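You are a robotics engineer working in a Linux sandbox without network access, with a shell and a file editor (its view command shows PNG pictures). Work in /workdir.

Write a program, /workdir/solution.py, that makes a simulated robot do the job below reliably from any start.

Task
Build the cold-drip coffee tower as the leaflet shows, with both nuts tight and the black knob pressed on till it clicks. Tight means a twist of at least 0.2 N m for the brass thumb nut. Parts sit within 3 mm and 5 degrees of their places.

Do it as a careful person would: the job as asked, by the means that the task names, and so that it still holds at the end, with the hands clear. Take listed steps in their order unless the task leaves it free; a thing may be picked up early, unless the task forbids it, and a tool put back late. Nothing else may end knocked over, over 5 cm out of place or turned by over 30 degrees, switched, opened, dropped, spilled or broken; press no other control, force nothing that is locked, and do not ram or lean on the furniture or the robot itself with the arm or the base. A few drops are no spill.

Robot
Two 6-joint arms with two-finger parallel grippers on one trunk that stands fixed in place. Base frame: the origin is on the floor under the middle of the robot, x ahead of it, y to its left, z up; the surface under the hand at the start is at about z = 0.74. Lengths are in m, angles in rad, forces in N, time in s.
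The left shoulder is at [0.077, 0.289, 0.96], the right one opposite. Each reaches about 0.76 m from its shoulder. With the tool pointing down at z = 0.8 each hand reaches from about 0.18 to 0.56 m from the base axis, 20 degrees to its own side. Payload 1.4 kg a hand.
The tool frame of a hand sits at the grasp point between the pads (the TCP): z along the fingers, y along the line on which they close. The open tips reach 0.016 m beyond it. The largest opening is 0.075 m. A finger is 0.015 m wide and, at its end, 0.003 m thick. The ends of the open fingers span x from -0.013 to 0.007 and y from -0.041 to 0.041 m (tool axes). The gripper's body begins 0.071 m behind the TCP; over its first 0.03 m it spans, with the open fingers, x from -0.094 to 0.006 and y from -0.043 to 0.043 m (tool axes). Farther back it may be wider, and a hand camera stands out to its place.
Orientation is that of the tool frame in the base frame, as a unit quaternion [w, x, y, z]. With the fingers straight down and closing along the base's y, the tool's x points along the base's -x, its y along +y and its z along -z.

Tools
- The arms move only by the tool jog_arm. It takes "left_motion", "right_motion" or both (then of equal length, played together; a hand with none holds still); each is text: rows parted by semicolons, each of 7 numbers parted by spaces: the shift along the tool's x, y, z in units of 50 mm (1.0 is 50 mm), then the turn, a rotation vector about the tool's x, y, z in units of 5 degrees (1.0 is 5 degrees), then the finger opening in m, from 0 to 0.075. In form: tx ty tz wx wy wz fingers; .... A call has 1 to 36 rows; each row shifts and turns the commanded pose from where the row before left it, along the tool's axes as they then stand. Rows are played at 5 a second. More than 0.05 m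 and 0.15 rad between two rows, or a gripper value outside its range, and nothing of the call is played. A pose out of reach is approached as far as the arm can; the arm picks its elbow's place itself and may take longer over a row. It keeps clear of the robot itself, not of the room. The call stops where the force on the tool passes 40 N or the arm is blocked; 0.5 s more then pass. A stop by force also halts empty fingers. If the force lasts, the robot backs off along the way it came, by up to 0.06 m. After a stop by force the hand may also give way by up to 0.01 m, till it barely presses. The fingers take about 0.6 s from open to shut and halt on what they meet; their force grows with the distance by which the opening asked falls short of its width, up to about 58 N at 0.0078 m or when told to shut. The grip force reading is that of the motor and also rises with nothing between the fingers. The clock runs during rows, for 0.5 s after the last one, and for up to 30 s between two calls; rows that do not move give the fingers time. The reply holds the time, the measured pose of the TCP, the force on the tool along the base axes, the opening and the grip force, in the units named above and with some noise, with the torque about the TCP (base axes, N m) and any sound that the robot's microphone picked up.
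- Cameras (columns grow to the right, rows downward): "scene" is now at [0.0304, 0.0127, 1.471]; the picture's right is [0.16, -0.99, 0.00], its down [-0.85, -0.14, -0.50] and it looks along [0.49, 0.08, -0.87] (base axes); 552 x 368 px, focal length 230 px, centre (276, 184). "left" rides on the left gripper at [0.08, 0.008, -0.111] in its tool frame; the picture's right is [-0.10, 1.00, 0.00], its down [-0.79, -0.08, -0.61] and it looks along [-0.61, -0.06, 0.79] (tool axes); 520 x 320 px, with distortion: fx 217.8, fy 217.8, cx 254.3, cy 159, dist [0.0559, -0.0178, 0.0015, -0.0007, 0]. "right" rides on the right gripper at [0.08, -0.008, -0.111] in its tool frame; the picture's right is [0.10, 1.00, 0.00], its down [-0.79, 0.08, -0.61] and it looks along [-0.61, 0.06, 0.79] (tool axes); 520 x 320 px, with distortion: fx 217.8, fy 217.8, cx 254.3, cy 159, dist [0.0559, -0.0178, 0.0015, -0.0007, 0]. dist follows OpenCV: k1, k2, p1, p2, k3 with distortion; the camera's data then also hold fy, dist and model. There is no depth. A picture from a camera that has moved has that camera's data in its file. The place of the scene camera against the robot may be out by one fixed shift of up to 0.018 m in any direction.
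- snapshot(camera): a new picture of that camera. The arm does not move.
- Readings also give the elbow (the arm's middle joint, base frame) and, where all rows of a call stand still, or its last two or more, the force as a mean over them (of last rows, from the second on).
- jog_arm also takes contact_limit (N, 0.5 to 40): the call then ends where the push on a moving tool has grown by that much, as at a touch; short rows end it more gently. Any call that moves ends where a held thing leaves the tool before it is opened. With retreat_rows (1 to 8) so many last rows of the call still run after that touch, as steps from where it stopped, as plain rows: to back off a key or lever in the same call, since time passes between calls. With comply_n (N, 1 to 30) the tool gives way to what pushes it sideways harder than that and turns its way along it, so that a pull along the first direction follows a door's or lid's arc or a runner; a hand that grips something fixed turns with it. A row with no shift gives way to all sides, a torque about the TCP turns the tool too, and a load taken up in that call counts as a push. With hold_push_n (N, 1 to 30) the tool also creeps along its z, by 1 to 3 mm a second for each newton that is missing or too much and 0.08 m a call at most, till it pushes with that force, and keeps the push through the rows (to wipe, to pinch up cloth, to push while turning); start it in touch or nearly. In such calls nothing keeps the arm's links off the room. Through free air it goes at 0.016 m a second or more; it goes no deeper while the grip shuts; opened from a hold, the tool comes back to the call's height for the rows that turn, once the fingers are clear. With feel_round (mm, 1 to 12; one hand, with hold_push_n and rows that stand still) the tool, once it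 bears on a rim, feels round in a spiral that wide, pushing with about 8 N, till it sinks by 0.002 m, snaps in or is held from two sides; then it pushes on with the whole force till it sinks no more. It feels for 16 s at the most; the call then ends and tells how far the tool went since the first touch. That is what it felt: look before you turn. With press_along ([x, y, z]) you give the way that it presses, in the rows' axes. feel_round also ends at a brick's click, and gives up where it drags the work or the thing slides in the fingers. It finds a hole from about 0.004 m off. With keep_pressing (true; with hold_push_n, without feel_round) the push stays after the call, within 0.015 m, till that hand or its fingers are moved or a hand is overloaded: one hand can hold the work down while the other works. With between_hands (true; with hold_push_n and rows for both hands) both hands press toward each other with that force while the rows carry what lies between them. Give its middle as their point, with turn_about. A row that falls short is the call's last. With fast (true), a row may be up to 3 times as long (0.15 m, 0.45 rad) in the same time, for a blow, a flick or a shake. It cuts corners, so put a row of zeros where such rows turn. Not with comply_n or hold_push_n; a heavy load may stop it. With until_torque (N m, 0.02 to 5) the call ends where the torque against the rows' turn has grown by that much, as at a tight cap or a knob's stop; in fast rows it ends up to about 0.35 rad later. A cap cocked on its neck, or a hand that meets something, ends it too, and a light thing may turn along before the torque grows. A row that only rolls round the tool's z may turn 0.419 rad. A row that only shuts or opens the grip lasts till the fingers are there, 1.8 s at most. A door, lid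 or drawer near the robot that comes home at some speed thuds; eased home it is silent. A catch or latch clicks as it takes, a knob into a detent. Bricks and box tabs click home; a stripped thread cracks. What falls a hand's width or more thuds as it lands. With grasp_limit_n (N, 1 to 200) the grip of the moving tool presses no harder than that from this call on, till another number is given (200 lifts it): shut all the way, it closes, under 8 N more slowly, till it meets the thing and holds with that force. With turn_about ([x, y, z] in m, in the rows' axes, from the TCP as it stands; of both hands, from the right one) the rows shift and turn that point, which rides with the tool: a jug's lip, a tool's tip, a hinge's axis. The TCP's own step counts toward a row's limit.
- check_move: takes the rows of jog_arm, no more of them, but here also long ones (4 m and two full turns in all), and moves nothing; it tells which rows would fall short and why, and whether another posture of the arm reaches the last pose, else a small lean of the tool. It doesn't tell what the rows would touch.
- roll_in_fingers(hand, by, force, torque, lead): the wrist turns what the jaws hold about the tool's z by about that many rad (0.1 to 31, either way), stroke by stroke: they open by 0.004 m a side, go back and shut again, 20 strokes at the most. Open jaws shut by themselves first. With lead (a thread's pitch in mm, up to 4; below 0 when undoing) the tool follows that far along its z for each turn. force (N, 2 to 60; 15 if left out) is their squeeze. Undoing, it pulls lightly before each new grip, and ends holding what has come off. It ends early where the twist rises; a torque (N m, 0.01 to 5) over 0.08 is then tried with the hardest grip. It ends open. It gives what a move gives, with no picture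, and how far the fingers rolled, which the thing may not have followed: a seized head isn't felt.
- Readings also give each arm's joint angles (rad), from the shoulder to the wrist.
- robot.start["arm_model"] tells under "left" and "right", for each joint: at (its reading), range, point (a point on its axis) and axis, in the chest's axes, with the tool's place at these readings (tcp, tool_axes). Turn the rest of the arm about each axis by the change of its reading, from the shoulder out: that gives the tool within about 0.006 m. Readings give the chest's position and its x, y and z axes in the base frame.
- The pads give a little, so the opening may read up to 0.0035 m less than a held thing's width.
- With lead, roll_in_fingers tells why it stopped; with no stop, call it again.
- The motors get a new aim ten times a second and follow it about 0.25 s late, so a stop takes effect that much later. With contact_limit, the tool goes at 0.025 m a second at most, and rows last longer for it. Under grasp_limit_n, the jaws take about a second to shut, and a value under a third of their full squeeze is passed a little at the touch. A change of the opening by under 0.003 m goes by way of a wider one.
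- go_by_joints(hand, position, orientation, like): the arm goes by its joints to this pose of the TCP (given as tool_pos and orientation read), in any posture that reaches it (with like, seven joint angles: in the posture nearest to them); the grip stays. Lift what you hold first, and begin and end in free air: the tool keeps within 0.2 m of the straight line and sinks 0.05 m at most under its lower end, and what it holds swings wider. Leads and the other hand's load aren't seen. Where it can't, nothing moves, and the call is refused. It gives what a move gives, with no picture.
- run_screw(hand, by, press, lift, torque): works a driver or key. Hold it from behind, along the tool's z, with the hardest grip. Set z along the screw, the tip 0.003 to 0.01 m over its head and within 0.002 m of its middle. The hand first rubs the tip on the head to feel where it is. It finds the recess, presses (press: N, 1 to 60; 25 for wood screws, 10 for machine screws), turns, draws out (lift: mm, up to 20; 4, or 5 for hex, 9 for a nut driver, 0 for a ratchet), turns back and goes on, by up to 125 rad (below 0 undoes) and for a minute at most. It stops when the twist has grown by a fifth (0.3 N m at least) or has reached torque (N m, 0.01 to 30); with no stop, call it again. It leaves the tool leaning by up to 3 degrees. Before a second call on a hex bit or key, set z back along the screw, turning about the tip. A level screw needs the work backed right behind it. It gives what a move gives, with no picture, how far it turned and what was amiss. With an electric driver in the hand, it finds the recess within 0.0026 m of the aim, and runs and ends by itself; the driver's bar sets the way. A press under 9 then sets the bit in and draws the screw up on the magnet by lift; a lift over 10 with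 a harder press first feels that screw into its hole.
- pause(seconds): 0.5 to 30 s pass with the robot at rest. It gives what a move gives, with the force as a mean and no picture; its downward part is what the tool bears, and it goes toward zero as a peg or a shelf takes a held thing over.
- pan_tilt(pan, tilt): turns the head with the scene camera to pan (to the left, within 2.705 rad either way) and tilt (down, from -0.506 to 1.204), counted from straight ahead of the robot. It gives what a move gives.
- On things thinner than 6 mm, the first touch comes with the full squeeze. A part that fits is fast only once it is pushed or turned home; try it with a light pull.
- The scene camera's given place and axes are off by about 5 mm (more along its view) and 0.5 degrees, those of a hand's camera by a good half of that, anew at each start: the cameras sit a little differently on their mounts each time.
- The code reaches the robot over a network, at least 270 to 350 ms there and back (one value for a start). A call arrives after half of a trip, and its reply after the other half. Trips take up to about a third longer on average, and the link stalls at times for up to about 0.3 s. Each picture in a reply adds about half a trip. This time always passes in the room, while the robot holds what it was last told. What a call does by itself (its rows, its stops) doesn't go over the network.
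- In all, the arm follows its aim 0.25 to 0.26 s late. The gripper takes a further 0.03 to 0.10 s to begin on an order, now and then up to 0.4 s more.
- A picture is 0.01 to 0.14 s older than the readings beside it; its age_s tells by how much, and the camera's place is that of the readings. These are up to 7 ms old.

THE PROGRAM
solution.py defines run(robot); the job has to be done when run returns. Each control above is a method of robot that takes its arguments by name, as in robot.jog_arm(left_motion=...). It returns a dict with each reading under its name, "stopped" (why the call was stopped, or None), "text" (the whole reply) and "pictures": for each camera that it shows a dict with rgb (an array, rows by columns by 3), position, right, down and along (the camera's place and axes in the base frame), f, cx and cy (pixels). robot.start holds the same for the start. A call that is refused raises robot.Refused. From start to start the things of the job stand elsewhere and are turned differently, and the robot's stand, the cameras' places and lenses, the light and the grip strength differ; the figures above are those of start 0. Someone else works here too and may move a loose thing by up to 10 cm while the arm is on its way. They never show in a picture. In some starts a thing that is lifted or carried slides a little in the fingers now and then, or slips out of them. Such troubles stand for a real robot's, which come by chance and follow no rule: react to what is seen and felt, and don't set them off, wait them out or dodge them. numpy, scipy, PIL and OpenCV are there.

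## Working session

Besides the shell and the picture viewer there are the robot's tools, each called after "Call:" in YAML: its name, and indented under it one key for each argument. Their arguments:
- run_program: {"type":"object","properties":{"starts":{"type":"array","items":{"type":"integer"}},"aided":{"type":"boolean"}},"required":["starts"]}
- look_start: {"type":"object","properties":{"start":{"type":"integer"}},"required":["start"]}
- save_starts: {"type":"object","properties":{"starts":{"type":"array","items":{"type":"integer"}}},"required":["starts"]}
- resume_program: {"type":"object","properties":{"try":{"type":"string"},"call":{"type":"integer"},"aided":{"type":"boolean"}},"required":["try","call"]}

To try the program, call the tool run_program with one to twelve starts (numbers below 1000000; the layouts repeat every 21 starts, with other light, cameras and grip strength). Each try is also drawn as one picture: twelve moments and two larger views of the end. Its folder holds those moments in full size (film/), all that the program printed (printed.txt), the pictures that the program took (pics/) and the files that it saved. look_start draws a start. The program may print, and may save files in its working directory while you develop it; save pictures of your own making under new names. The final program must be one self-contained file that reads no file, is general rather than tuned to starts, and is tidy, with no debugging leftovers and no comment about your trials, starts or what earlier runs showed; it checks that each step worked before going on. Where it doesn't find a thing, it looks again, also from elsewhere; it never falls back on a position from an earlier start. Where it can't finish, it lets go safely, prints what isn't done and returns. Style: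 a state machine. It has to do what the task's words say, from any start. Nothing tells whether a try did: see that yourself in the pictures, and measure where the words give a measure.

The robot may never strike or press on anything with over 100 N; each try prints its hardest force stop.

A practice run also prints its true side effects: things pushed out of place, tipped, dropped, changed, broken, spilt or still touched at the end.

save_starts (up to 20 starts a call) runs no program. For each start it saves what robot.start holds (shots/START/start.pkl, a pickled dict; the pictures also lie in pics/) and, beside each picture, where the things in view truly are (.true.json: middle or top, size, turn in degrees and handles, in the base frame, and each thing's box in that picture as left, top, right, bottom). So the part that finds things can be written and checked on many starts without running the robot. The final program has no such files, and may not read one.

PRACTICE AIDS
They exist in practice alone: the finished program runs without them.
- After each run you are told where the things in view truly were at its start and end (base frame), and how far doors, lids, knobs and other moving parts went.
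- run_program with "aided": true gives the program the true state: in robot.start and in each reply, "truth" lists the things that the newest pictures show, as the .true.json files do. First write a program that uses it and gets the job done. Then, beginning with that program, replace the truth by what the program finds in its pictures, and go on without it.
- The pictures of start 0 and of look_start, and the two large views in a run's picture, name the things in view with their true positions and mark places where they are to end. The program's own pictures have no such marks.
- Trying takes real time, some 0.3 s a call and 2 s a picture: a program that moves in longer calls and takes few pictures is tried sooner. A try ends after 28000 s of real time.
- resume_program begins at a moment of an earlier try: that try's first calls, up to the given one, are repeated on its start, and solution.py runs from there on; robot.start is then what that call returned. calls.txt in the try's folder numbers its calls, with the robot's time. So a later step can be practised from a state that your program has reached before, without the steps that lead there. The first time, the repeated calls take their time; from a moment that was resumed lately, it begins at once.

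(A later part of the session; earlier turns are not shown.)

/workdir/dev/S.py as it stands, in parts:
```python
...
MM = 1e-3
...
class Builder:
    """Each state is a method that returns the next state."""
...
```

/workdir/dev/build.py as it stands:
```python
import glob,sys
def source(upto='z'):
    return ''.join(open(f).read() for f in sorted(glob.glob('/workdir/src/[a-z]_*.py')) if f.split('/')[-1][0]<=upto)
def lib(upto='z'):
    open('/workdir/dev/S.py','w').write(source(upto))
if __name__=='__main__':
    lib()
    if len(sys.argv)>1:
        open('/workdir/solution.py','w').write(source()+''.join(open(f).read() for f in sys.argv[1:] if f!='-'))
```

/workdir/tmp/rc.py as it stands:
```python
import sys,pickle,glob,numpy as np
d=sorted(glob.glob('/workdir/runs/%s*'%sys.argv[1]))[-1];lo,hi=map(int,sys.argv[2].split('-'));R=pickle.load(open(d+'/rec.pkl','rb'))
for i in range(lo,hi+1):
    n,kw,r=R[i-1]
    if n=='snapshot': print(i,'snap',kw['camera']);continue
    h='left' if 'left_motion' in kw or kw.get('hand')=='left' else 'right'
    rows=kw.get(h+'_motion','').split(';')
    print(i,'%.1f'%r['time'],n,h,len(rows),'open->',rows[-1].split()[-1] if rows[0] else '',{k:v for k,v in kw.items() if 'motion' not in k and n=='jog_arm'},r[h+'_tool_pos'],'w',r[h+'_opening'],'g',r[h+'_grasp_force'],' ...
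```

```bash
cd /workdir; sleep 100; cat tmp/m4.txt tmp/m20.txt | tail -n 40; ls tmp/w*.pkl
```

```text
cork mat: seated at 60 s, 0.3 mm and 0.1 degrees from its place
carafe: seated at 122 s, 0.3 mm and 0.1 degrees from its place
funnel lid: seated at 185 s, 0.1 mm and 0.1 degrees from its place
lower pillar 1: seated at 251 s, 0.7 mm and 0.1 degrees from its place
lower pillar 2: seated at 320 s, 0.5 mm and 0.1 degrees from its place
lower shelf: seated at 383 s, 0.1 mm and 0.1 degrees from its place
lower collar: seated at 444 s, 0.1 mm and 0.1 degrees from its place
amber cylinder: seated at 515 s, 0.2 mm and 0.1 degrees from its place
filter disc: seated at 576 s, 0.3 mm and 0.1 degrees from its place
drip dish: seated at 634 s, 0.5 mm and 0.1 degrees from its place
upper pillar 1: seated at 698 s, 0.1 mm and 0.1 degrees from its place
upper pillar 2: seated at 767 s, 0.1 mm and 0.1 degrees from its place
upper shelf: seated at 830 s, 0.1 mm and 0.1 degrees from its place
nut 1: tightened with 0.40 N m
nut 1: seated at 1154 s, 0.0 mm and 0.0 degrees from its place
nut 2: tightened with 0.40 N m
nut 2: seated at 1440 s, 0.1 mm and 0.0 degrees from its place
upper collar: seated at 1499 s, 0.2 mm and 0.1 degrees from its place
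water flask: seated at 1562 s, 0.2 mm and 0.1 degrees from its place
needle: seated at 1630 s, 0.3 mm and 0.1 degrees from its place
wooden lid: seated at 1694 s, 0.7 mm and 0.1 degrees from its place
knob: clicked
knob: seated at 1761 s, 0.6 mm and 0.1 degrees from its place
The tower is built, both nuts are tight and the knob is pressed home.
== 4 cpu 109 sim 1776 {'funnel lid carry l': np.float64(-0.5)}
Traceback (most recent call last):
  File "/workdir/dev/mock.py", line 97, in <module>
    for s in [int(a) for a in sys.argv[1:] if a != 'v']: play(s, loud)
                                                         ~~~~^^^^^^^^^
  File "/workdir/dev/mock.py", line 73, in play
    b, robot = make(s); out = []; t = time.time()
               ~~~~^^^
  File "/workdir/dev/mock.py", line 65, in make
    old, start = world(s); robot = Mock(start, s); b = Builder(robot); robot.b = b; w = b.world
                 ~~~~~^^^
  File "/workdir/dev/mock.py", line 62, in world
    old = pickle.load(open(f'../tmp/w{s}.pkl', 'rb')); start = data.survey(s)[0][2]
                      ~~~~^^^^^^^^^^^^^^^^^^^^^^^^^^
FileNotFoundError: [Errno 2] No such file or directory: '../tmp/w20.pkl'
tmp/w0.pkl
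tmp/w1.pkl
tmp/w10.pkl
tmp/w11.pkl
tmp/w12.pkl
tmp/w13.pkl
tmp/w14.pkl
tmp/w15.pkl
tmp/w16.pkl
tmp/w17.pkl
tmp/w18.pkl
tmp/w19.pkl
tmp/w2.pkl
tmp/w3.pkl
tmp/w4.pkl
tmp/w5.pkl
tmp/w6.pkl
tmp/w7.pkl
tmp/w8.pkl
tmp/w9.pkl
```

```bash
cd /workdir; ls runs | tail -n 12; ls runs/031_start46/state | head -n 20; sed -n 1,40p runs/031_start46/log.txt | cut -c1-220; sed -n 30,45p runs/031_start46/calls.txt | cut -c1-150
```

```text
027_start21
027_start22
027_start23
027_start26
029_start42
029_start43
029_start44
029_start45
031_start46
031_start47
031_start60
031_start63
0000_survey.pkl
0015_choose.pkl
0016_approach.pkl
0023_grasp.pkl
0026_carry.pkl
0031_align.pkl
0036_enter.pkl
0038_centre.pkl
0038_release.pkl
0043_check.pkl
0045_choose.pkl
0046_approach.pkl
0054_grasp.pkl
0058_carry.pkl
0063_align.pkl
0067_enter.pkl
0069_centre.pkl
0073_release.pkl
0076_check.pkl
0078_choose.pkl
7 9 find leaflet 0.49 0.47 0.27 [669.6  59.2 740. ] 0.00
7 9 find base 0.45 0.36 0.16 [445.8 104.2 740. ] 0.00
7 9 find rack 0.40 0.35 0.34 [ 550.9 -110.9  740. ] 0.00
7 9 find shelf 0.56 0.55 0.27 [552.5  37.2 740. ] 0.00
7 9 find shelf 0.57 0.41 0.33 [576.  212.5 740. ] 0.00
7 9 find flask 0.59 0.56 0.50 [349.5 263.6 740. ] 0.00
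7 9 find amber 0.61 0.47 0.41 [414.7 357.6 740. ] 0.00
7 9 find cork 0.58 0.45 0.45 [295.4  54.9 740. ] 0.00
7 9 find lid 0.60 0.42 0.42 [ 268.7 -145.2  740. ] 0.00
7 9 find funnel 0.75 0.44 [290.  -44.8 740. ] 0.00
7 9 find dish 0.59 0.11 0.10 [537.4 347.8 740. ] 0.00
7 9 find filter 0.51 0.32 0.23 [454.2 249.1 740. ] 0.00
7 9 find collar 0.56 0.54 [282.2 361.3 740. ] 0.00
7 9 find collar 0.53 [300.5 164.6 740. ] 0.00
7 9 find nut 0.58 0.53 [ 351.4 -120.9  740. ] 0.00
7 9 find nut 0.53 [461.3 -42.2 740. ] 0.00
7 9 find knob 0.56 0.13 0.00 [ 459.9 -129.7  740. ] 0.00
7 9 find carafe 0.59 0.52 0.47 [388.  -49.1 740. ] 0.00
15 29 PLAN cork mat left 15 0.15 2.82 -60 5 0
23 48 approach 0.71
24 52 grasp miss [ 0.6 -0.4 -0.7]
25 54 width 59.10 16.4
26 56 suit 6.74 0 4.69
30 68 carry 0.71 [ -0.6  -0.1 166.2] [ 3.4  0.  20.1] 1.23
30 68 suit 7.74 0 4.70
34 79 amiss amber 0.36
34 79 find amber 0.24 0.21 0.14 [412.8 357.6 740. ] 0.00
34 79 align 0.66 [-0.3  0.6  8.9] 1.19 [ 0.   9.8  0.  -9.1 -2.2  0. ] [0.3 0.2 0.3]
35 83 align 0.66 [ 0.7 -0.2  9.3] 0.99 [ 0.  10.5  0.  -5.  -0.9  0. ] [0.4 0.2 0.3]
36 84 align 0.66 [ 1.4 -0.4  9.3] 0.88 [ 0.  10.5  0.  -2.1 -1.3  0. ] [0.4 0.2 0.4]
37 86 enter [-1.5  1.1 -3. ] [-0.7 -0.2  1.5]
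38 88 press [-0.3 -1.2 -4.5] [1.2 0.4 7. ]
39 90 release 61.00 61.00
45 97 CHECK cork mat 0.83 [-0.6  0.1  0.1] 0.65 0.72
45 97 PLAN carafe left 60 0.55 1.79 -48 5 0
50 122 REPLY ['heard: thud']
54 126 approach 0.67
55 130 grasp miss [-0.3 -2.3  0.1]
56 132 grasp miss [-0.7 -1.1  0.6]
57 134 width 56.90 16.0
30 69.1 s snapshot
31 77.0 s jog_arm
32 79.0 s jog_arm
33 79.3 s snapshot
34 79.8 s snapshot
35 82.7 s jog_arm
36 84.4 s jog_arm
37 86.4 s jog_arm
38 88.2 s jog_arm
39 90.0 s jog_arm
40 92.9 s jog_arm
41 94.6 s jog_arm
42 95.8 s jog_arm
43 97.0 s jog_arm
44 97.3 s snapshot
45 97.7 s snapshot
```

```bash
cd /workdir; grep -n "release" runs/031_start47/log.txt | head -n 2; ls runs/031_start47/state | head -n 12; cat > dev/x.py <<'E'
_begin = begin
def begin(robot):
    global RESUME
    RESUME = ('031_start46', 38, 'release') if abs(robot.start['time'] - 88.2) < 1.0 and robot.start['left_opening'] < 0.062 else ('031_start47', 40, 'release')
    print(RESUME)
    return _begin(robot)
def PREPARE(b):
    first = [True]
    w = b.widest
    def widest(tool):
        print('widest would be', w(tool) / MM)
        if first.pop() if first else False: return 0.0614
        return w(tool)
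    Builder.widest = lambda s, tool: widest(tool)
UNTIL = lambda b, s: s == 'approach'
E
cd dev; python3 build.py harness.py x.py; python3 ../tmp/rc.py 031_start47 38-42 2>&1 | cut -c1-200; cd ..; python3 tmp/rc.py 031_start47 38-42 | cut -c1-200
```

```text
35:43 96 release 63.00 60.80
36:44 98 SETBACK release the right arm is held back 
0000_survey.pkl
0015_choose.pkl
0016_approach.pkl
0023_grasp.pkl
0027_carry.pkl
0032_align.pkl
0038_enter.pkl
0040_centre.pkl
0040_release.pkl
0044_recover.pkl
0048_revisit.pkl
0049_recover.pkl
38 87.7 jog_arm right 4 open-> 0.000000 {} [0.4182, 0.1056, 0.7944] w 0.058 g 19.4 F [0.1, -0.1, -0.4] T [0.02, -0.04, -0.04]  
39 89.8 jog_arm right 6 open-> 0.000000 {} [0.4162, 0.1028, 0.7837] w 0.058 g 20.0 F [0.1, -0.2, 2.2] T [-0.06, 0.03, 0.02]  
40 91.7 jog_arm right 5 open-> 0.000000 {} [0.4181, 0.1023, 0.783] w 0.058 g 19.9 F [-1.0, 0.6, 4.6] T [-0.18, -0.03, -0.05]  
41 93.2 jog_arm right 2 open-> 0.063000 {} [0.4191, 0.1029, 0.7848] w 0.0608 g 0.1 F [-1.7, -0.3, 0.4] T [0.24, -0.28, 0.03]  
42 94.5 jog_arm right 2 open-> 0.063000 {} [0.419, 0.1029, 0.7848] w 0.0608 g 0.1 F [-1.5, -0.4, -0.1] T [0.12, -0.27, -0.07]  
38 87.7 jog_arm right 4 open-> 0.000000 {} [0.4182, 0.1056, 0.7944] w 0.058 g 19.4 F [0.1, -0.1, -0.4] T [0.02, -0.04, -0.04]  
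39 89.8 jog_arm right 6 open-> 0.000000 {} [0.4162, 0.1028, 0.7837] w 0.058 g 20.0 F [0.1, -0.2, 2.2] T [-0.06, 0.03, 0.02]  
40 91.7 jog_arm right 5 open-> 0.000000 {} [0.4181, 0.1023, 0.783] w 0.058 g 19.9 F [-1.0, 0.6, 4.6] T [-0.18, -0.03, -0.05]  
41 93.2 jog_arm right 2 open-> 0.063000 {} [0.4191, 0.1029, 0.7848] w 0.0608 g 0.1 F [-1.7, -0.3, 0.4] T [0.24, -0.28, 0.03]  
42 94.5 jog_arm right 2 open-> 0.063000 {} [0.419, 0.1029, 0.7848] w 0.0608 g 0.1 F [-1.5, -0.4, -0.1] T [0.12, -0.27, -0.07]  
```

Call:
resume_program:
  try: "031_start46"
  call: 38

```text
start 46: the program ran to its end; ended at 113 s after 9 calls; force stops 0; side effects: none; picture: runs/032_start46/film.png
truly, at the start (base frame, m): tower base middle [0.446, 0.099, 0.857], turned -86.0 degrees; cork mat middle [0.293, 0.05, 0.745], turned -128.0 degrees; glass carafe middle [0.386, -0.054, 0.769], turned 7.0 degrees; white funnel lid middle [0.287, -0.05, 0.747], turned -92.0 degrees; wooden pillar middle [0.527, -0.093, 0.793], turned -90.0 degrees; wooden pillar middle [0.527, -0.141, 0.793], turned -90.0 degrees; wooden pillar middle [0.575, -0.093, 0.793], turned -90.0 degrees; wooden pillar middle [0.575, -0.141, 0.793], turned -90.0 degrees; tower shelf middle [0.552, 0.034, 0.745], turned -92.0 degrees; black collar middle [0.3, 0.161, 0.748], turned -44.0 degrees; tower shelf middle [0.576, 0.209, 0.745], turned -83.0 degrees; black collar middle [0.282, 0.359, 0.748], turned 138.0 degrees; amber grounds cylinder middle [0.414, 0.354, 0.773], turned -14.0 degrees; ceramic filter disc middle [0.453, 0.244, 0.761], turned 2.0 degrees; steel drip dish middle [0.539, 0.345, 0.747], turned 56.0 degrees; blue water flask middle [0.348, 0.261, 0.779], turned -108.0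 degrees
truly, at the end (base frame, m): tower base middle [0.442, 0.102, 0.857], turned -85.0 degrees; cork mat middle [0.443, 0.102, 0.763], turned -63.0 degrees; glass carafe middle [0.386, -0.054, 0.769], turned 7.0 degrees; white funnel lid middle [0.287, -0.05, 0.747], turned -92.0 degrees; wooden pillar middle [0.527, -0.093, 0.793], turned -90.0 degrees; wooden pillar middle [0.527, -0.141, 0.793], turned -90.0 degrees; wooden pillar middle [0.575, -0.093, 0.793], turned -90.0 degrees; wooden pillar middle [0.575, -0.141, 0.793], turned -90.0 degrees; tower shelf middle [0.552, 0.034, 0.745], turned -92.0 degrees; black collar middle [0.3, 0.161, 0.748], turned -44.0 degrees; tower shelf middle [0.576, 0.209, 0.745], turned -83.0 degrees; black collar middle [0.282, 0.359, 0.748], turned 138.0 degrees; ceramic filter disc middle [0.453, 0.244, 0.761], turned 2.0 degrees; steel drip dish middle [0.539, 0.345, 0.747], turned 56.0 degrees; blue water flask middle [0.348, 0.261, 0.779], turned -108.0 degrees; brass valve needle middle [0.551, -0.177, 0.808], turned -90.0 degrees
('031_start46', 38, 'release')
widest would be 60.4
cork mat: seated at 103 s, 1.0 mm and 0.5 degrees from its place
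```

Call:
resume_program:
  try: "031_start47"
  call: 40

```text
start 47: the program ran to its end; ended at 113 s after 6 calls; force stops 0; side effects: none; picture: runs/033_start47/film.png
truly, at the start (base frame, m): tower base middle [0.433, 0.097, 0.857], turned -90.0 degrees; cork mat middle [0.308, 0.09, 0.745], turned 145.0 degrees; glass carafe middle [0.326, -0.039, 0.769], turned -124.0 degrees; white funnel lid middle [0.455, -0.087, 0.747], turned 171.0 degrees; wooden pillar middle [0.523, -0.08, 0.793], turned -84.0 degrees; wooden pillar middle [0.528, -0.128, 0.793], turned -84.0 degrees; wooden pillar middle [0.571, -0.075, 0.793], turned -84.0 degrees; wooden pillar middle [0.576, -0.123, 0.793], turned -84.0 degrees; tower shelf middle [0.55, 0.042, 0.745], turned -83.0 degrees; black collar middle [0.284, 0.285, 0.748], turned -177.0 degrees; tower shelf middle [0.554, 0.289, 0.745], turned 95.0 degrees; black collar middle [0.405, 0.397, 0.748], turned 98.0 degrees; amber grounds cylinder middle [0.386, 0.238, 0.773], turned -9.0 degrees; ceramic filter disc middle [0.473, 0.246, 0.761], turned -97.0 degrees; steel drip dish middle [0.273, 0.369, 0.747], turned -157.0 degrees; blue water flask middle [0.398, 0.314, 0.779], turned -86.0 degrees
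truly, at the end (base frame, m): tower base middle [0.433, 0.097, 0.857], turned -90.0 degrees; cork mat middle [0.434, 0.097, 0.763], turned 102.0 degrees; glass carafe middle [0.326, -0.039, 0.769], turned -124.0 degrees; white funnel lid middle [0.455, -0.087, 0.747], turned 171.0 degrees; wooden pillar middle [0.523, -0.08, 0.793], turned -84.0 degrees; wooden pillar middle [0.528, -0.128, 0.793], turned -84.0 degrees; wooden pillar middle [0.571, -0.075, 0.793], turned -84.0 degrees; wooden pillar middle [0.576, -0.123, 0.793], turned -84.0 degrees; tower shelf middle [0.55, 0.042, 0.745], turned -83.0 degrees; black collar middle [0.284, 0.285, 0.748], turned -177.0 degrees; tower shelf middle [0.554, 0.289, 0.745], turned 95.0 degrees; black collar middle [0.405, 0.397, 0.748], turned 98.0 degrees; amber grounds cylinder middle [0.386, 0.238, 0.773], turned -9.0 degrees; ceramic filter disc middle [0.473, 0.246, 0.761], turned -97.0 degrees; steel drip dish middle [0.273, 0.369, 0.747], turned -157.0 degrees; blue water flask middle [0.398, 0.314, 0.779], turned -86.0 degrees
('031_start47', 40, 'release')
widest would be 60.4
cork mat: seated at 99 s, 2.7 mm and 0.6 degrees from its place
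```

```bash
cd /workdir; cat runs/032_start46/log.txt runs/033_start47/log.txt | cut -c1-200; python3 tmp/rc.py 032_start46 0-12 | cut -c1-200; python3 tmp/rc.py 033_start47 0-12 | cut -c1-200
```

```text
41 94 release 61.40 60.80
42 96 STUCK 61.40 60.80 [ 4.1 -1.7 16.3]
46 103 CHECK cork mat 0.78 [-0.8 -0.5 -0.5] 0.47 0.71
46 103 PLAN carafe left 15 0.12 1.75 -48 5 0
47 113 END real 18 cpu 5
41 94 release 61.40 61.10
45 99 CHECK cork mat 0.69 [-1.3 -2.3  0.3] 0.64 0.63
45 99 PLAN carafe left 60 0.56 1.82 -48 -1 0
46 113 END real 18 cpu 5
0 113.1 jog_arm right 21 open-> 0.075000 {} [0.3018, -0.4203, 1.0728] w 0.075 g 0.1 F [-1.5, 0.1, -0.5] T [-0.01, 0.0, 0.01]  
1 90.1 jog_arm left 2 open-> 0.061400 {} [0.4429, 0.0972, 0.7803] w 0.0608 g 0.0 F [-2.1, 0.6, 0.3] T [-0.22, -0.3, 0.03]  
2 91.8 jog_arm left 2 open-> 0.061400 {} [0.443, 0.0975, 0.7804] w 0.0608 g 0.1 F [-0.5, 1.5, 0.7] T [-0.18, -0.15, 0.0]  
3 93.5 jog_arm left 2 open-> 0.061400 {} [0.4428, 0.0973, 0.7804] w 0.0608 g 0.0 F [-0.4, 0.2, -0.1] T [0.07, -0.02, 0.05]  
4 96.5 jog_arm left 8 open-> 0.061400 {} [0.4387, 0.099, 0.7821] w 0.0608 g 0.1 F [-0.7, -0.6, -8.1] T [-0.06, -0.06, 0.02]  
5 99.4 jog_arm left 8 open-> 0.060000 {} [0.4418, 0.1003, 0.7964] w 0.0608 g 0.0 F [0.2, 2.1, 0.2] T [-0.33, -0.16, 0.02]  
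6 103.1 jog_arm left 2 open-> 0.020000 {} [0.4418, 0.1005, 0.7966] w 0.02 g 0.1 F [0.6, 0.6, 0.0] T [0.06, 0.0, 0.03]  
7 snap right
8 snap left
9 113.1 jog_arm right 21 open-> 0.075000 {} [0.3018, -0.4203, 1.0728] w 0.075 g 0.1 F [-1.5, 0.1, -0.5] T [-0.01, 0.0, 0.01]  
0 112.9 jog_arm right 34 open-> 0.020000 {} [0.3077, -0.42, 1.0726] w 0.0202 g 0.1 F [0.0, 0.2, -0.3] T [-0.01, 0.03, 0.03]  
1 93.6 jog_arm right 2 open-> 0.061400 {} [0.4191, 0.1028, 0.785] w 0.0611 g 0.1 F [-0.2, 0.7, 0.7] T [0.0, -0.04, -0.04]  
2 96.1 jog_arm right 8 open-> 0.061400 {} [0.4177, 0.1026, 0.8009] w 0.0611 g 0.0 F [-0.4, -1.1, -0.6] T [0.06, -0.01, 0.01]  
3 99.3 jog_arm right 2 open-> 0.020000 {} [0.4181, 0.1031, 0.8011] w 0.0202 g 0.1 F [-0.4, 1.0, -0.2] T [-0.02, 0.01, 0.02]  
4 snap left
5 snap right
6 112.9 jog_arm right 34 open-> 0.020000 {} [0.3077, -0.42, 1.0726] w 0.0202 g 0.1 F [0.0, 0.2, -0.3] T [-0.01, 0.03, 0.03]  Traceback (most recent call last):
  File "/workdir/tmp/rc.py", line 4, in <module>
    n,kw,r=R[i-1]
           ~^^^^^
IndexError: list index out of range
Traceback (most recent call last):
  File "/workdir/tmp/rc.py", line 4, in <module>
    n,kw,r=R[i-1]
           ~^^^^^
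IndexError: list index out of range
```

```bash
cd /workdir/dev; : > x.py; python3 build.py harness.py x.py; cp -r ../src ../tmp/src_run034
```

```text
(no output)
```

Call:
run_program:
  starts: [48,49,50,51]

```text
start 48: the program ran to its end; ended at 2371 s after 948 calls; force stops 0; side effects: none; picture: runs/034_start48/film.png
truly, at the start (base frame, m): tower base middle [0.479, 0.146, 0.857], turned -92.0 degrees; cork mat middle [0.306, 0.343, 0.745], turned -44.0 degrees; glass carafe middle [0.412, -0.033, 0.769], turned -167.0 degrees; white funnel lid middle [0.309, 0.062, 0.747], turned -137.0 degrees; wooden pillar middle [0.543, -0.036, 0.793], turned -85.0 degrees; wooden pillar middle [0.547, -0.084, 0.793], turned -85.0 degrees; wooden pillar middle [0.591, -0.032, 0.793], turned -85.0 degrees; wooden pillar middle [0.595, -0.08, 0.793], turned -85.0 degrees; tower shelf middle [0.576, 0.114, 0.745], turned -88.0 degrees; black collar middle [0.317, 0.25, 0.748], turned -130.0 degrees; tower shelf middle [0.619, 0.332, 0.745], turned -103.0 degrees; black collar middle [0.317, 0.451, 0.748], turned -104.0 degrees; amber grounds cylinder middle [0.444, 0.284, 0.773], turned -94.0 degrees; ceramic filter disc middle [0.523, 0.332, 0.761], turned -98.0 degrees; steel drip dish middle [0.421, 0.453, 0.747], turned 69.0 degrees; blue water flask middle [0.442, 0.369, 0.779], turned 99.0 degrees
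truly, at the end (base frame, m): tower base middle [0.478, 0.145, 0.857], turned -92.0 degrees; cork mat middle [0.479, 0.145, 0.763], turned -89.0 degrees; glass carafe middle [0.478, 0.145, 0.797], turned -103.0 degrees; white funnel lid middle [0.478, 0.146, 0.826], turned -92.0 degrees; wooden pillar middle [0.476, 0.085, 0.803], turned -52.0 degrees; wooden pillar middle [0.481, 0.205, 0.803], turned -58.0 degrees; wooden pillar middle [0.476, 0.085, 0.903], turned -72.0 degrees; wooden pillar middle [0.481, 0.205, 0.903], turned -51.0 degrees; tower shelf middle [0.479, 0.145, 0.953], turned -92.0 degrees; black collar middle [0.479, 0.145, 0.858], turned -89.0 degrees; tower shelf middle [0.479, 0.145, 0.853], turned -92.0 degrees; black collar middle [0.478, 0.145, 0.958], turned 175.0 degrees; amber grounds cylinder middle [0.478, 0.145, 0.883], turned -97.0 degrees; steel drip dish middle [0.478, 0.145, 0.917], turned -23.0 degrees; blue water flask middle [0.413, 0.326, 0.769], turned 131.0 degrees; brass valve needle middle [0.569, -0.113, 0.808], turned -82.0 degrees
cork mat: seated at 109 s, 0.6 mm and 0.7 degrees from its place
carafe: seated at 195 s, 0.9 mm and 0.2 degrees from its place
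funnel lid: seated at 269 s, 0.7 mm and 1.5 degrees from its place
lower pillar 1: seated at 352 s, 0.8 mm and 0.2 degrees from its place
lower pillar 2: seated at 429 s, 0.8 mm and 0.7 degrees from its place
lower shelf: seated at 524 s, 0.6 mm and 0.7 degrees from its place
lower collar: seated at 594 s, 2.2 mm and 4.4 degrees from its place
amber cylinder: seated at 665 s, 0.2 mm and 0.3 degrees from its place
filter disc: seated at 738 s, 0.9 mm and 0.9 degrees from its place
drip dish: seated at 885 s, 0.7 mm and 0.2 degrees from its place
upper pillar 1: seated at 957 s, 0.7 mm and 0.5 degrees from its place
upper pillar 2: seated at 1022 s, 0.9 mm and 0.5 degrees from its place
upper shelf: seated at 1174 s, 0.7 mm and 0.6 degrees from its place
Setback in state grasp: the left hand has lost its hold
nut 1: tightened with 0.35 N m
nut 1: seated at 1689 s, 1.0 mm and 0.2 degrees from its place
nut 2: tightened with 0.36 N m
nut 2: seated at 2110 s, 1.1 mm and 0.3 degrees from its place
upper collar: seated at 2179 s, 1.3 mm and 3.8 degrees from its place
Setback in state carry: the left hand has lost its hold
Not done: water flask, needle, wooden lid, knob

start 49: the program ran to its end; ended at 2209 s after 865 calls; force stops 0; side effects: none; picture: runs/034_start49/film.png
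truly, at the start (base frame, m): tower base middle [0.435, 0.132, 0.857], turned -93.0 degrees; cork mat middle [0.298, 0.106, 0.745], turned -116.0 degrees; glass carafe middle [0.401, -0.039, 0.769], turned -102.0 degrees; white funnel lid middle [0.269, 0.007, 0.747], turned 116.0 degrees; wooden pillar middle [0.482, -0.013, 0.793], turned -84.0 degrees; wooden pillar middle [0.487, -0.061, 0.793], turned -84.0 degrees; wooden pillar middle [0.53, -0.008, 0.793], turned -84.0 degrees; wooden pillar middle [0.535, -0.056, 0.793], turned -84.0 degrees; tower shelf middle [0.539, 0.141, 0.745], turned -91.0 degrees; black collar middle [0.272, 0.214, 0.748], turned -91.0 degrees; tower shelf middle [0.557, 0.346, 0.745], turned 85.0 degrees; black collar middle [0.322, 0.28, 0.748], turned -90.0 degrees; amber grounds cylinder middle [0.437, 0.29, 0.773], turned -52.0 degrees; ceramic filter disc middle [0.475, 0.429, 0.761], turned 6.0 degrees; steel drip dish middle [0.3, 0.4, 0.747], turned 152.0 degrees; blue water flask middle [0.386, 0.387, 0.779], turned -82.0 degrees
truly, at the end (base frame, m): tower base middle [0.422, 0.134, 0.857], turned -87.0 degrees; cork mat middle [0.422, 0.133, 0.763], turned -76.0 degrees; glass carafe middle [0.422, 0.133, 0.797], turned -54.0 degrees; white funnel lid middle [0.421, 0.133, 0.826], turned 177.0 degrees; wooden pillar middle [0.425, 0.074, 0.803], turned -68.0 degrees; wooden pillar middle [0.419, 0.194, 0.803], turned -53.0 degrees; wooden pillar middle [0.425, 0.074, 0.903], turned -5.0 degrees; wooden pillar middle [0.419, 0.194, 0.903], turned -18.0 degrees; tower shelf middle [0.423, 0.134, 0.953], turned -87.0 degrees; black collar middle [0.422, 0.135, 0.958], turned -81.0 degrees; tower shelf middle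 [0.422, 0.133, 0.853], turned 93.0 degrees; black collar middle [0.422, 0.133, 0.858], turned -55.0 degrees; amber grounds cylinder middle [0.423, 0.133, 0.883], turned -127.0 degrees; ceramic filter disc middle [0.423, 0.132, 0.891], turned 2.0 degrees; steel drip dish middle [0.423, 0.132, 0.917], turned 117.0 degrees; blue water flask middle [0.422, 0.135, 0.989], turned -126.0 degrees
Setback in state release: the left hand has lost its hold
cork mat: seated at 103 s, 0.4 mm and 1.4 degrees from its place
carafe: seated at 194 s, 1.4 mm and 0.6 degrees from its place
funnel lid: seated at 274 s, 0.8 mm and 0.5 degrees from its place
lower pillar 1: seated at 350 s, 0.6 mm and 0.1 degrees from its place
lower pillar 2: seated at 424 s, 1.0 mm and 2.7 degrees from its place
lower shelf: seated at 506 s, 1.3 mm and 0.6 degrees from its place
lower collar: seated at 577 s, 2.1 mm and 4.5 degrees from its place
amber cylinder: seated at 646 s, 0.8 mm and 0.5 degrees from its place
filter disc: seated at 716 s, 0.7 mm and 1.1 degrees from its place
drip dish: seated at 786 s, 0.3 mm and 0.3 degrees from its place
upper pillar 1: seated at 858 s, 0.4 mm and 0.5 degrees from its place
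upper pillar 2: seated at 928 s, 0.2 mm and 0.1 degrees from its place
upper shelf: seated at 1000 s, 1.3 mm and 1.9 degrees from its place
Setback in state tighten: the fingers missed the nut
nut 1: tightened with 0.33 N m
nut 1: seated at 1447 s, 0.7 mm and 0.6 degrees from its place
nut 2: tightened with 0.33 N m
nut 2: seated at 1844 s, 0.6 mm and 0.5 degrees from its place
upper collar: seated at 1904 s, 0.9 mm and 1.2 degrees from its place
water flask: seated at 1975 s, 0.7 mm and 0.1 degrees from its place
needle: seated at 2050 s, 1.6 mm and 0.8 degrees from its place
wooden lid: seated at 2124 s, 2.1 mm and 0.9 degrees from its place
knob: clicked
knob: seated at 2197 s, 0.9 mm and 1.4 degrees from its place
The tower is built, both nuts are tight and the knob is pressed home.

start 50: the program ran to its end; ended at 2294 s after 915 calls; force stops 0; side effects: none; picture: runs/034_start50/film.png
truly, at the start (base frame, m): tower base middle [0.44, 0.179, 0.857], turned -82.0 degrees; cork mat middle [0.307, 0.191, 0.745], turned 131.0 degrees; glass carafe middle [0.361, 0.013, 0.769], turned -68.0 degrees; white funnel lid middle [0.258, 0.048, 0.747], turned 16.0 degrees; wooden pillar middle [0.547, 0.039, 0.793], turned -93.0 degrees; wooden pillar middle [0.545, -0.009, 0.793], turned -93.0 degrees; wooden pillar middle [0.595, 0.037, 0.793], turned -93.0 degrees; wooden pillar middle [0.593, -0.011, 0.793], turned -93.0 degrees; tower shelf middle [0.568, 0.17, 0.745], turned -96.0 degrees; black collar middle [0.452, 0.329, 0.748], turned 8.0 degrees; tower shelf middle [0.55, 0.345, 0.745], turned -90.0 degrees; black collar middle [0.31, 0.28, 0.748], turned 171.0 degrees; amber grounds cylinder middle [0.285, 0.371, 0.773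], turned -126.0 degrees; ceramic filter disc middle [0.346, 0.49, 0.761], turned -75.0 degrees; steel drip dish middle [0.369, 0.394, 0.747], turned 81.0 degrees; blue water flask middle [0.554, 0.475, 0.779], turned -86.0 degrees
truly, at the end (base frame, m): tower base middle [0.439, 0.179, 0.857], turned -83.0 degrees; cork mat middle [0.439, 0.178, 0.763], turned -173.0 degrees; glass carafe middle [0.438, 0.18, 0.797], turned -19.0 degrees; white funnel lid middle [0.438, 0.179, 0.826], turned 113.0 degrees; wooden pillar middle [0.446, 0.12, 0.803], turned -73.0 degrees; wooden pillar middle [0.431, 0.238, 0.803], turned -61.0 degrees; wooden pillar middle [0.447, 0.12, 0.903], turned -28.0 degrees; wooden pillar middle [0.431, 0.239, 0.903], turned -11.0 degrees; tower shelf middle [0.439, 0.179, 0.953], turned -83.0 degrees; black collar middle [0.439, 0.179, 0.858], turned -15.0 degrees; tower shelf middle [0.438, 0.179, 0.853], turned -82.0 degrees; black collar middle [0.438, 0.179, 0.958], turned 166.0 degrees; amber grounds cylinder middle [0.439, 0.179, 0.883], turned 97.0 degrees; ceramic filter disc middle [0.44, 0.18, 0.891], turned -130.0 degrees; steel drip dish middle [0.438, 0.18, 0.917], turned 7.0 degrees; blue water flask middle [0.438, 0.179, 0.989], turned -169.0 degrees
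cork mat: seated at 104 s, 1.4 mm and 1.5 degrees from its place
carafe: seated at 185 s, 1.4 mm and 0.1 degrees from its place
funnel lid: seated at 268 s, 1.4 mm and 1.1 degrees from its place
lower pillar 1: seated at 347 s, 0.9 mm and 1.2 degrees from its place
lower pillar 2: seated at 420 s, 0.5 mm and 1.0 degrees from its place
lower shelf: seated at 500 s, 0.6 mm and 0.3 degrees from its place
lower collar: seated at 572 s, 1.5 mm and 4.6 degrees from its place
amber cylinder: seated at 659 s, 1.3 mm and 0.8 degrees from its place
filter disc: seated at 726 s, 0.7 mm and 0.7 degrees from its place
drip dish: seated at 793 s, 0.9 mm and 0.4 degrees from its place
upper pillar 1: seated at 866 s, 0.4 mm and 0.4 degrees from its place
upper pillar 2: seated at 934 s, 0.8 mm and 0.2 degrees from its place
Setback in state check: the upper shelf does not sit right
upper shelf: seated at 1055 s, 1.2 mm and 0.3 degrees from its place
Setback in state tighten: the fingers missed the nut
nut 1: tightened with 0.33 N m
nut 1: seated at 1479 s, 1.3 mm and 1.0 degrees from its place
Setback in state tighten: the fingers missed the nut
nut 2: tightened with 0.33 N m
nut 2: seated at 1932 s, 0.6 mm and 0.8 degrees from its place
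upper collar: seated at 1992 s, 0.6 mm and 0.2 degrees from its place
water flask: seated at 2072 s, 0.2 mm and 0.4 degrees from its place
needle: seated at 2152 s, 1.5 mm and 1.1 degrees from its place
wooden lid: seated at 2216 s, 1.4 mm and 0.8 degrees from its place
knob: clicked
knob: seated at 2282 s, 0.5 mm and 0.6 degrees from its place
Not done: filter disc

start 51: the program ran to its end; ended at 587 s after 270 calls; force stops 0; side effects: none; picture: runs/034_start51/film.png
truly, at the start (base frame, m): tower base middle [0.426, 0.095, 0.857], turned -89.0 degrees; cork mat middle [0.306, 0.121, 0.745], turned 60.0 degrees; glass carafe middle [0.388, -0.056, 0.769], turned 55.0 degrees; white funnel lid middle [0.287, -0.039, 0.747], turned -83.0 degrees; wooden pillar middle [0.545, -0.064, 0.793], turned -92.0 degrees; wooden pillar middle [0.543, -0.112, 0.793], turned -92.0 degrees; wooden pillar middle [0.593, -0.065, 0.793], turned -92.0 degrees; wooden pillar middle [0.591, -0.113, 0.793], turned -92.0 degrees; tower shelf middle [0.576, 0.069, 0.745], turned -91.0 degrees; black collar middle [0.448, 0.296, 0.748], turned -167.0 degrees; tower shelf middle [0.574, 0.256, 0.745], turned -89.0 degrees; black collar middle [0.492, 0.384, 0.748], turned 97.0 degrees; amber grounds cylinder middle [0.364, 0.233, 0.773], turned -91.0 degrees; ceramic filter disc middle [0.354, 0.394, 0.761], turned -151.0 degrees; steel drip dish middle [0.264, 0.367, 0.747], turned -13.0 degrees; blue water flask middle [0.35, 0.312, 0.779], turned -99.0 degrees
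truly, at the end (base frame, m): tower base middle [0.387, 0.105, 0.857], turned -84.0 degrees; cork mat middle [0.387, 0.105, 0.763], turned 107.0 degrees; glass carafe middle [0.388, 0.106, 0.797], turned 108.0 degrees; white funnel lid middle [0.389, 0.106, 0.826], turned -11.0 degrees; wooden pillar middle [0.393, 0.045, 0.803], turned -83.0 degrees; wooden pillar middle [0.541, -0.112, 0.793], turned -90.0 degrees; wooden pillar middle [0.38, 0.165, 0.803], turned -14.0 degrees; wooden pillar middle [0.589, -0.112, 0.793], turned -90.0 degrees; tower shelf middle [0.576, 0.069, 0.745], turned -91.0 degrees; black collar middle [0.448, 0.296, 0.748], turned -167.0 degrees; tower shelf middle [0.39, 0.104, 0.968], turned -87.0 degrees; black collar middle [0.492, 0.384, 0.748], turned 97.0 degrees; amber grounds cylinder middle [0.364, 0.233, 0.773], turned -91.0 degrees; ceramic filter disc middle [0.354, 0.394, 0.761], turned -151.0 degrees; steel drip dish middle [0.264, 0.367, 0.747], turned -13.0 degrees; blue water flask middle [0.35, 0.312, 0.779], turned -99.0 degrees
cork mat: seated at 106 s, 0.8 mm and 1.3 degrees from its place
carafe: seated at 180 s, 0.6 mm and 0.7 degrees from its place
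funnel lid: seated at 264 s, 0.6 mm and 1.4 degrees from its place
lower pillar 1: seated at 346 s, 0.3 mm and 0.2 degrees from its place
lower pillar 2: seated at 436 s, 0.4 mm and 1.6 degrees from its place
Setback in state peck: the left arm is held back
Setback in state recover: the left arm is held back
Setback in state recover: the left arm is held back
Setback in state recover: the left arm is held back
Setback in state recover: the left arm fell short
Setback in state recover: the left arm fell short
Setback in state recover: the left arm fell short
Setback in state recover: the left arm fell short
Setback in state recover: the left arm fell short
Setback in state recover: the left arm fell short
Setback in state recover: the left arm fell short
Setback in state withdraw: the left arm fell short
Not done: lower shelf, lower collar, amber cylinder, filter disc, drip dish, upper pillar 1, upper pillar 2, upper shelf, nut 1, nut 2, upper collar, water flask, needle, wooden lid, knob
```

```bash
cd /workdir; awk '$2>=436' runs/034_start51/log.txt | cut -c1-230 | head -n 90
```

```text
185 436 amiss rack 0.36
185 436 MOVED rack [-3.1  0.9 -0. ] 0.64
185 436 CHECK lower pillar 2 0.71 [ 0.1 -0.3 -0. ] 1.57 0.73
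185 436 PLAN lower shelf left 25 0.48 0.80 6 7 0
195 464 approach 0.79
196 467 grasp miss [-2.  -0.7 -3.7]
197 469 grasp miss [ 0.3 -0.1 -0.4]
198 475 width 30.60 0.1
199 477 suit 0.73 1 6.65
203 489 amiss rack 0.36
203 489 MOVED rack [ 1.4  0.2 -0. ] 0.63
203 489 carry 0.60 [  1.6   1.2 143.7] [ 3.8 -0.2 19.8] 1.61
203 489 suit 0.87 1 6.65
206 493 align 0.60 [  1.2  -0.4 129.9] 0.27 [ 0.   8.9  0.   5.  -2.  -4.5] [0.2 0.2 0.2]
207 496 align 0.60 [  0.5  -0.5 129.4] 0.28 [ 0.   7.9  0.   2.9  0.3 -3.6] [0.2 0.2 0.2]
208 498 align 0.60 [  0.2  -0.4 129.4] 0.33 [ 0.   8.1  0.   1.5  0.5 -3.6] [0.2 0.2 0.2]
209 500 enter [ 0.4 -0.5 -1. ] [0.2 0.7 1.4]
210 502 press [ 0.9 -0.3 -1. ] [ 2.  -1.2  2.9]
211 504 press [  0.3  -0.6 -14.4] [1.8 0.1 1.2]
212 509 lower [73.5 -2.3 97.8] [-0.7  6.  24.3]
213 511 lower2 [10.4 -1.8 99.6] [-2.2  1.7  2.4]
214 515 lower2 [ 5.4 -0.7 98.2] [-0.7 -0.7  6.6]
215 520 lower2 [-0.   0.5 95.1] [-2.3 -1.3  9.7]
217 520 amiss shelf 0.35
217 520 MOVED shelf [-3.9 -0.4 -2.3] 0.64
218 525 SETBACK peck the left arm is held back 
222 527 amiss base 0.11
222 527 find base 0.17 0.16 0.10 [383.5  92.6 740. ] 0.00
223 532 SETBACK recover the left arm is held back 
227 534 amiss base 0.19
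227 534 find base 0.18 0.18 0.16 [347.4  60.2 740. ] 0.00
228 538 SETBACK recover the left arm is held back 
232 540 amiss base 0.14
232 540 find base 0.17 0.15 0.09 [347.4  60.2 740. ] 0.00
233 545 SETBACK recover the left arm is held back 
237 547 amiss base 0.18
237 547 find base 0.15 0.14 0.09 [403.3 108.  740. ] 0.00
238 550 REPLY ['left hand out of reach, approached as far as the arm can: row 1 (row 1: joint 4 at its end (1 is at the shoulder); short by 0.003 m and 0.035 rad)']
239 551 SETBACK recover the left arm fell short 
242 554 REPLY ['left hand out of reach, approached as far as the arm can: row 1 (row 1: joint 4 at its end (1 is at the shoulder); short by 0.003 m and 0.017 rad)']
243 555 SETBACK recover the left arm fell short 
246 558 REPLY ['left hand out of reach, approached as far as the arm can: row 1 (row 1: joint 4 at its end (1 is at the shoulder); short by 0.004 m and 0.035 rad)']
247 559 SETBACK recover the left arm fell short 
250 562 REPLY ['left hand out of reach, approached as far as the arm can: row 1 (row 1: joint 4 at its end (1 is at the shoulder); short by 0.005 m and 0.035 rad)']
251 563 SETBACK recover the left arm fell short 
254 566 REPLY ['left hand out of reach, approached as far as the arm can: row 1 (row 1: joint 4 at its end (1 is at the shoulder); short by 0.005 m and 0.035 rad)']
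255 568 SETBACK recover the left arm fell short 
258 571 REPLY ['left hand out of reach, approached as far as the arm can: row 1 (row 1: joint 4 at its end (1 is at the shoulder); short by 0.006 m and 0.035 rad)']
259 572 SETBACK recover the left arm fell short 
262 575 REPLY ['left hand out of reach, approached as far as the arm can: row 1 (row 1: joint 4 at its end (1 is at the shoulder); short by 0.005 m and 0.035 rad)']
263 576 SETBACK recover the left arm fell short 
269 586 REPLY ['left hand out of reach, approached as far as the arm can: row 5 (row 5: joint 4 at its end (1 is at the shoulder); short by 0.006 m and 0.0 rad)']
270 587 SETBACK withdraw the left arm fell short 
270 587 FINAL ('carafe', array([-0.4,  1. ])) ('funnel lid', array([-0.1,  2.3]))
270 587 END real 659 cpu 77
```

```bash
cd /workdir; awk '$2>=2110' runs/034_start48/log.txt | cut -c1-230 | head -n 90
```

```text
823 2110 CHECK nut 2 0.72 [0.2 0.9 0.5] 0.30 0.75
823 2110 PLAN upper collar left 45 0.55 0.91 78 -3 0
831 2131 approach 0.76
832 2134 grasp miss [-1.1  0.2 -1.8]
833 2136 grasp miss [ 0.6 -0.2  0. ]
834 2138 width 49.00 16.2
835 2141 suit 0.21 1 -2.94
839 2155 carry 0.71 [ 0.5  2.8 23.9] [11.4 -0.2 23.1] 0.22
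839 2155 suit 0.20 1 -2.89
842 2159 align 0.69 [-1.4 -1.4 11.8] 0.38 [ 0.  10.7  0.  -3.9 10.4  0. ] [0.2 0.1 0.1]
843 2162 align 0.69 [-0.8 -0.1 11.5] 0.46 [ 0.   9.3  0.  -3.   2.3  0. ] [0.3 0.2 0.2]
844 2164 align 0.69 [-0.7 -0.3 11.6] 0.46 [ 0.   9.4  0.  -2.3  3.3  0. ] [0.3 0.2 0.3]
845 2166 align 0.69 [-0.9 -0.8 12. ] 0.48 [ 0.  10.5  0.  -2.4  6.2  0. ] [0.3 0.2 0.3]
846 2167 align 0.69 [-0.9 -0.8 12.2] 0.55 [ 0.  11.   0.  -2.4  6.2  0. ] [0.3 0.3 0.3]
847 2169 align 0.69 [-0.8 -0.8 12.3] 0.57 [ 0.  11.1  0.  -2.   5.9  0. ] [0.3 0.3 0.3]
848 2171 align 0.69 [ 0.   0.5 12.5] 0.83 [ 0.  10.7  0.  -0.5 -2.6  0. ] [0.3 0.3 0.3]
849 2173 enter [ 0.2  0.7 -1.8] [-2.2 -0.3  1.3]
850 2175 press [-0.7 -0.  -8.6] [ 1.9 -1.1  1.3]
851 2176 release 65.60 66.10
854 2179 CHECK upper collar 0.57 [-0.1  0.2  1.3] 3.78 0.68
854 2179 PLAN water flask left 30 0.14 0.35 -30 -21 0
862 2200 approach 0.73
863 2204 grasp miss [-1.6 -0.  -1.3]
864 2206 grasp miss [-1.   0.3 -0.6]
865 2208 width 56.70 17.4
866 2211 suit 0.34 1 -20.69
867 2214 SETBACK carry the left hand has lost its hold 
887 2247 find flask 0.57 0.54 0.53 [376.9 306.1 769. ] 90.00
948 2369 FINAL ('carafe', array([0.8, 1.2])) ('funnel lid', array([ 1.1, -0.1])) ('amber cylinder', array([0.3, 0.4])) ('filter disc', array([0. , 0.4])) ('drip dish', array([ 0.3, -0.2]))
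948 2369 END real 2340 cpu 204
```

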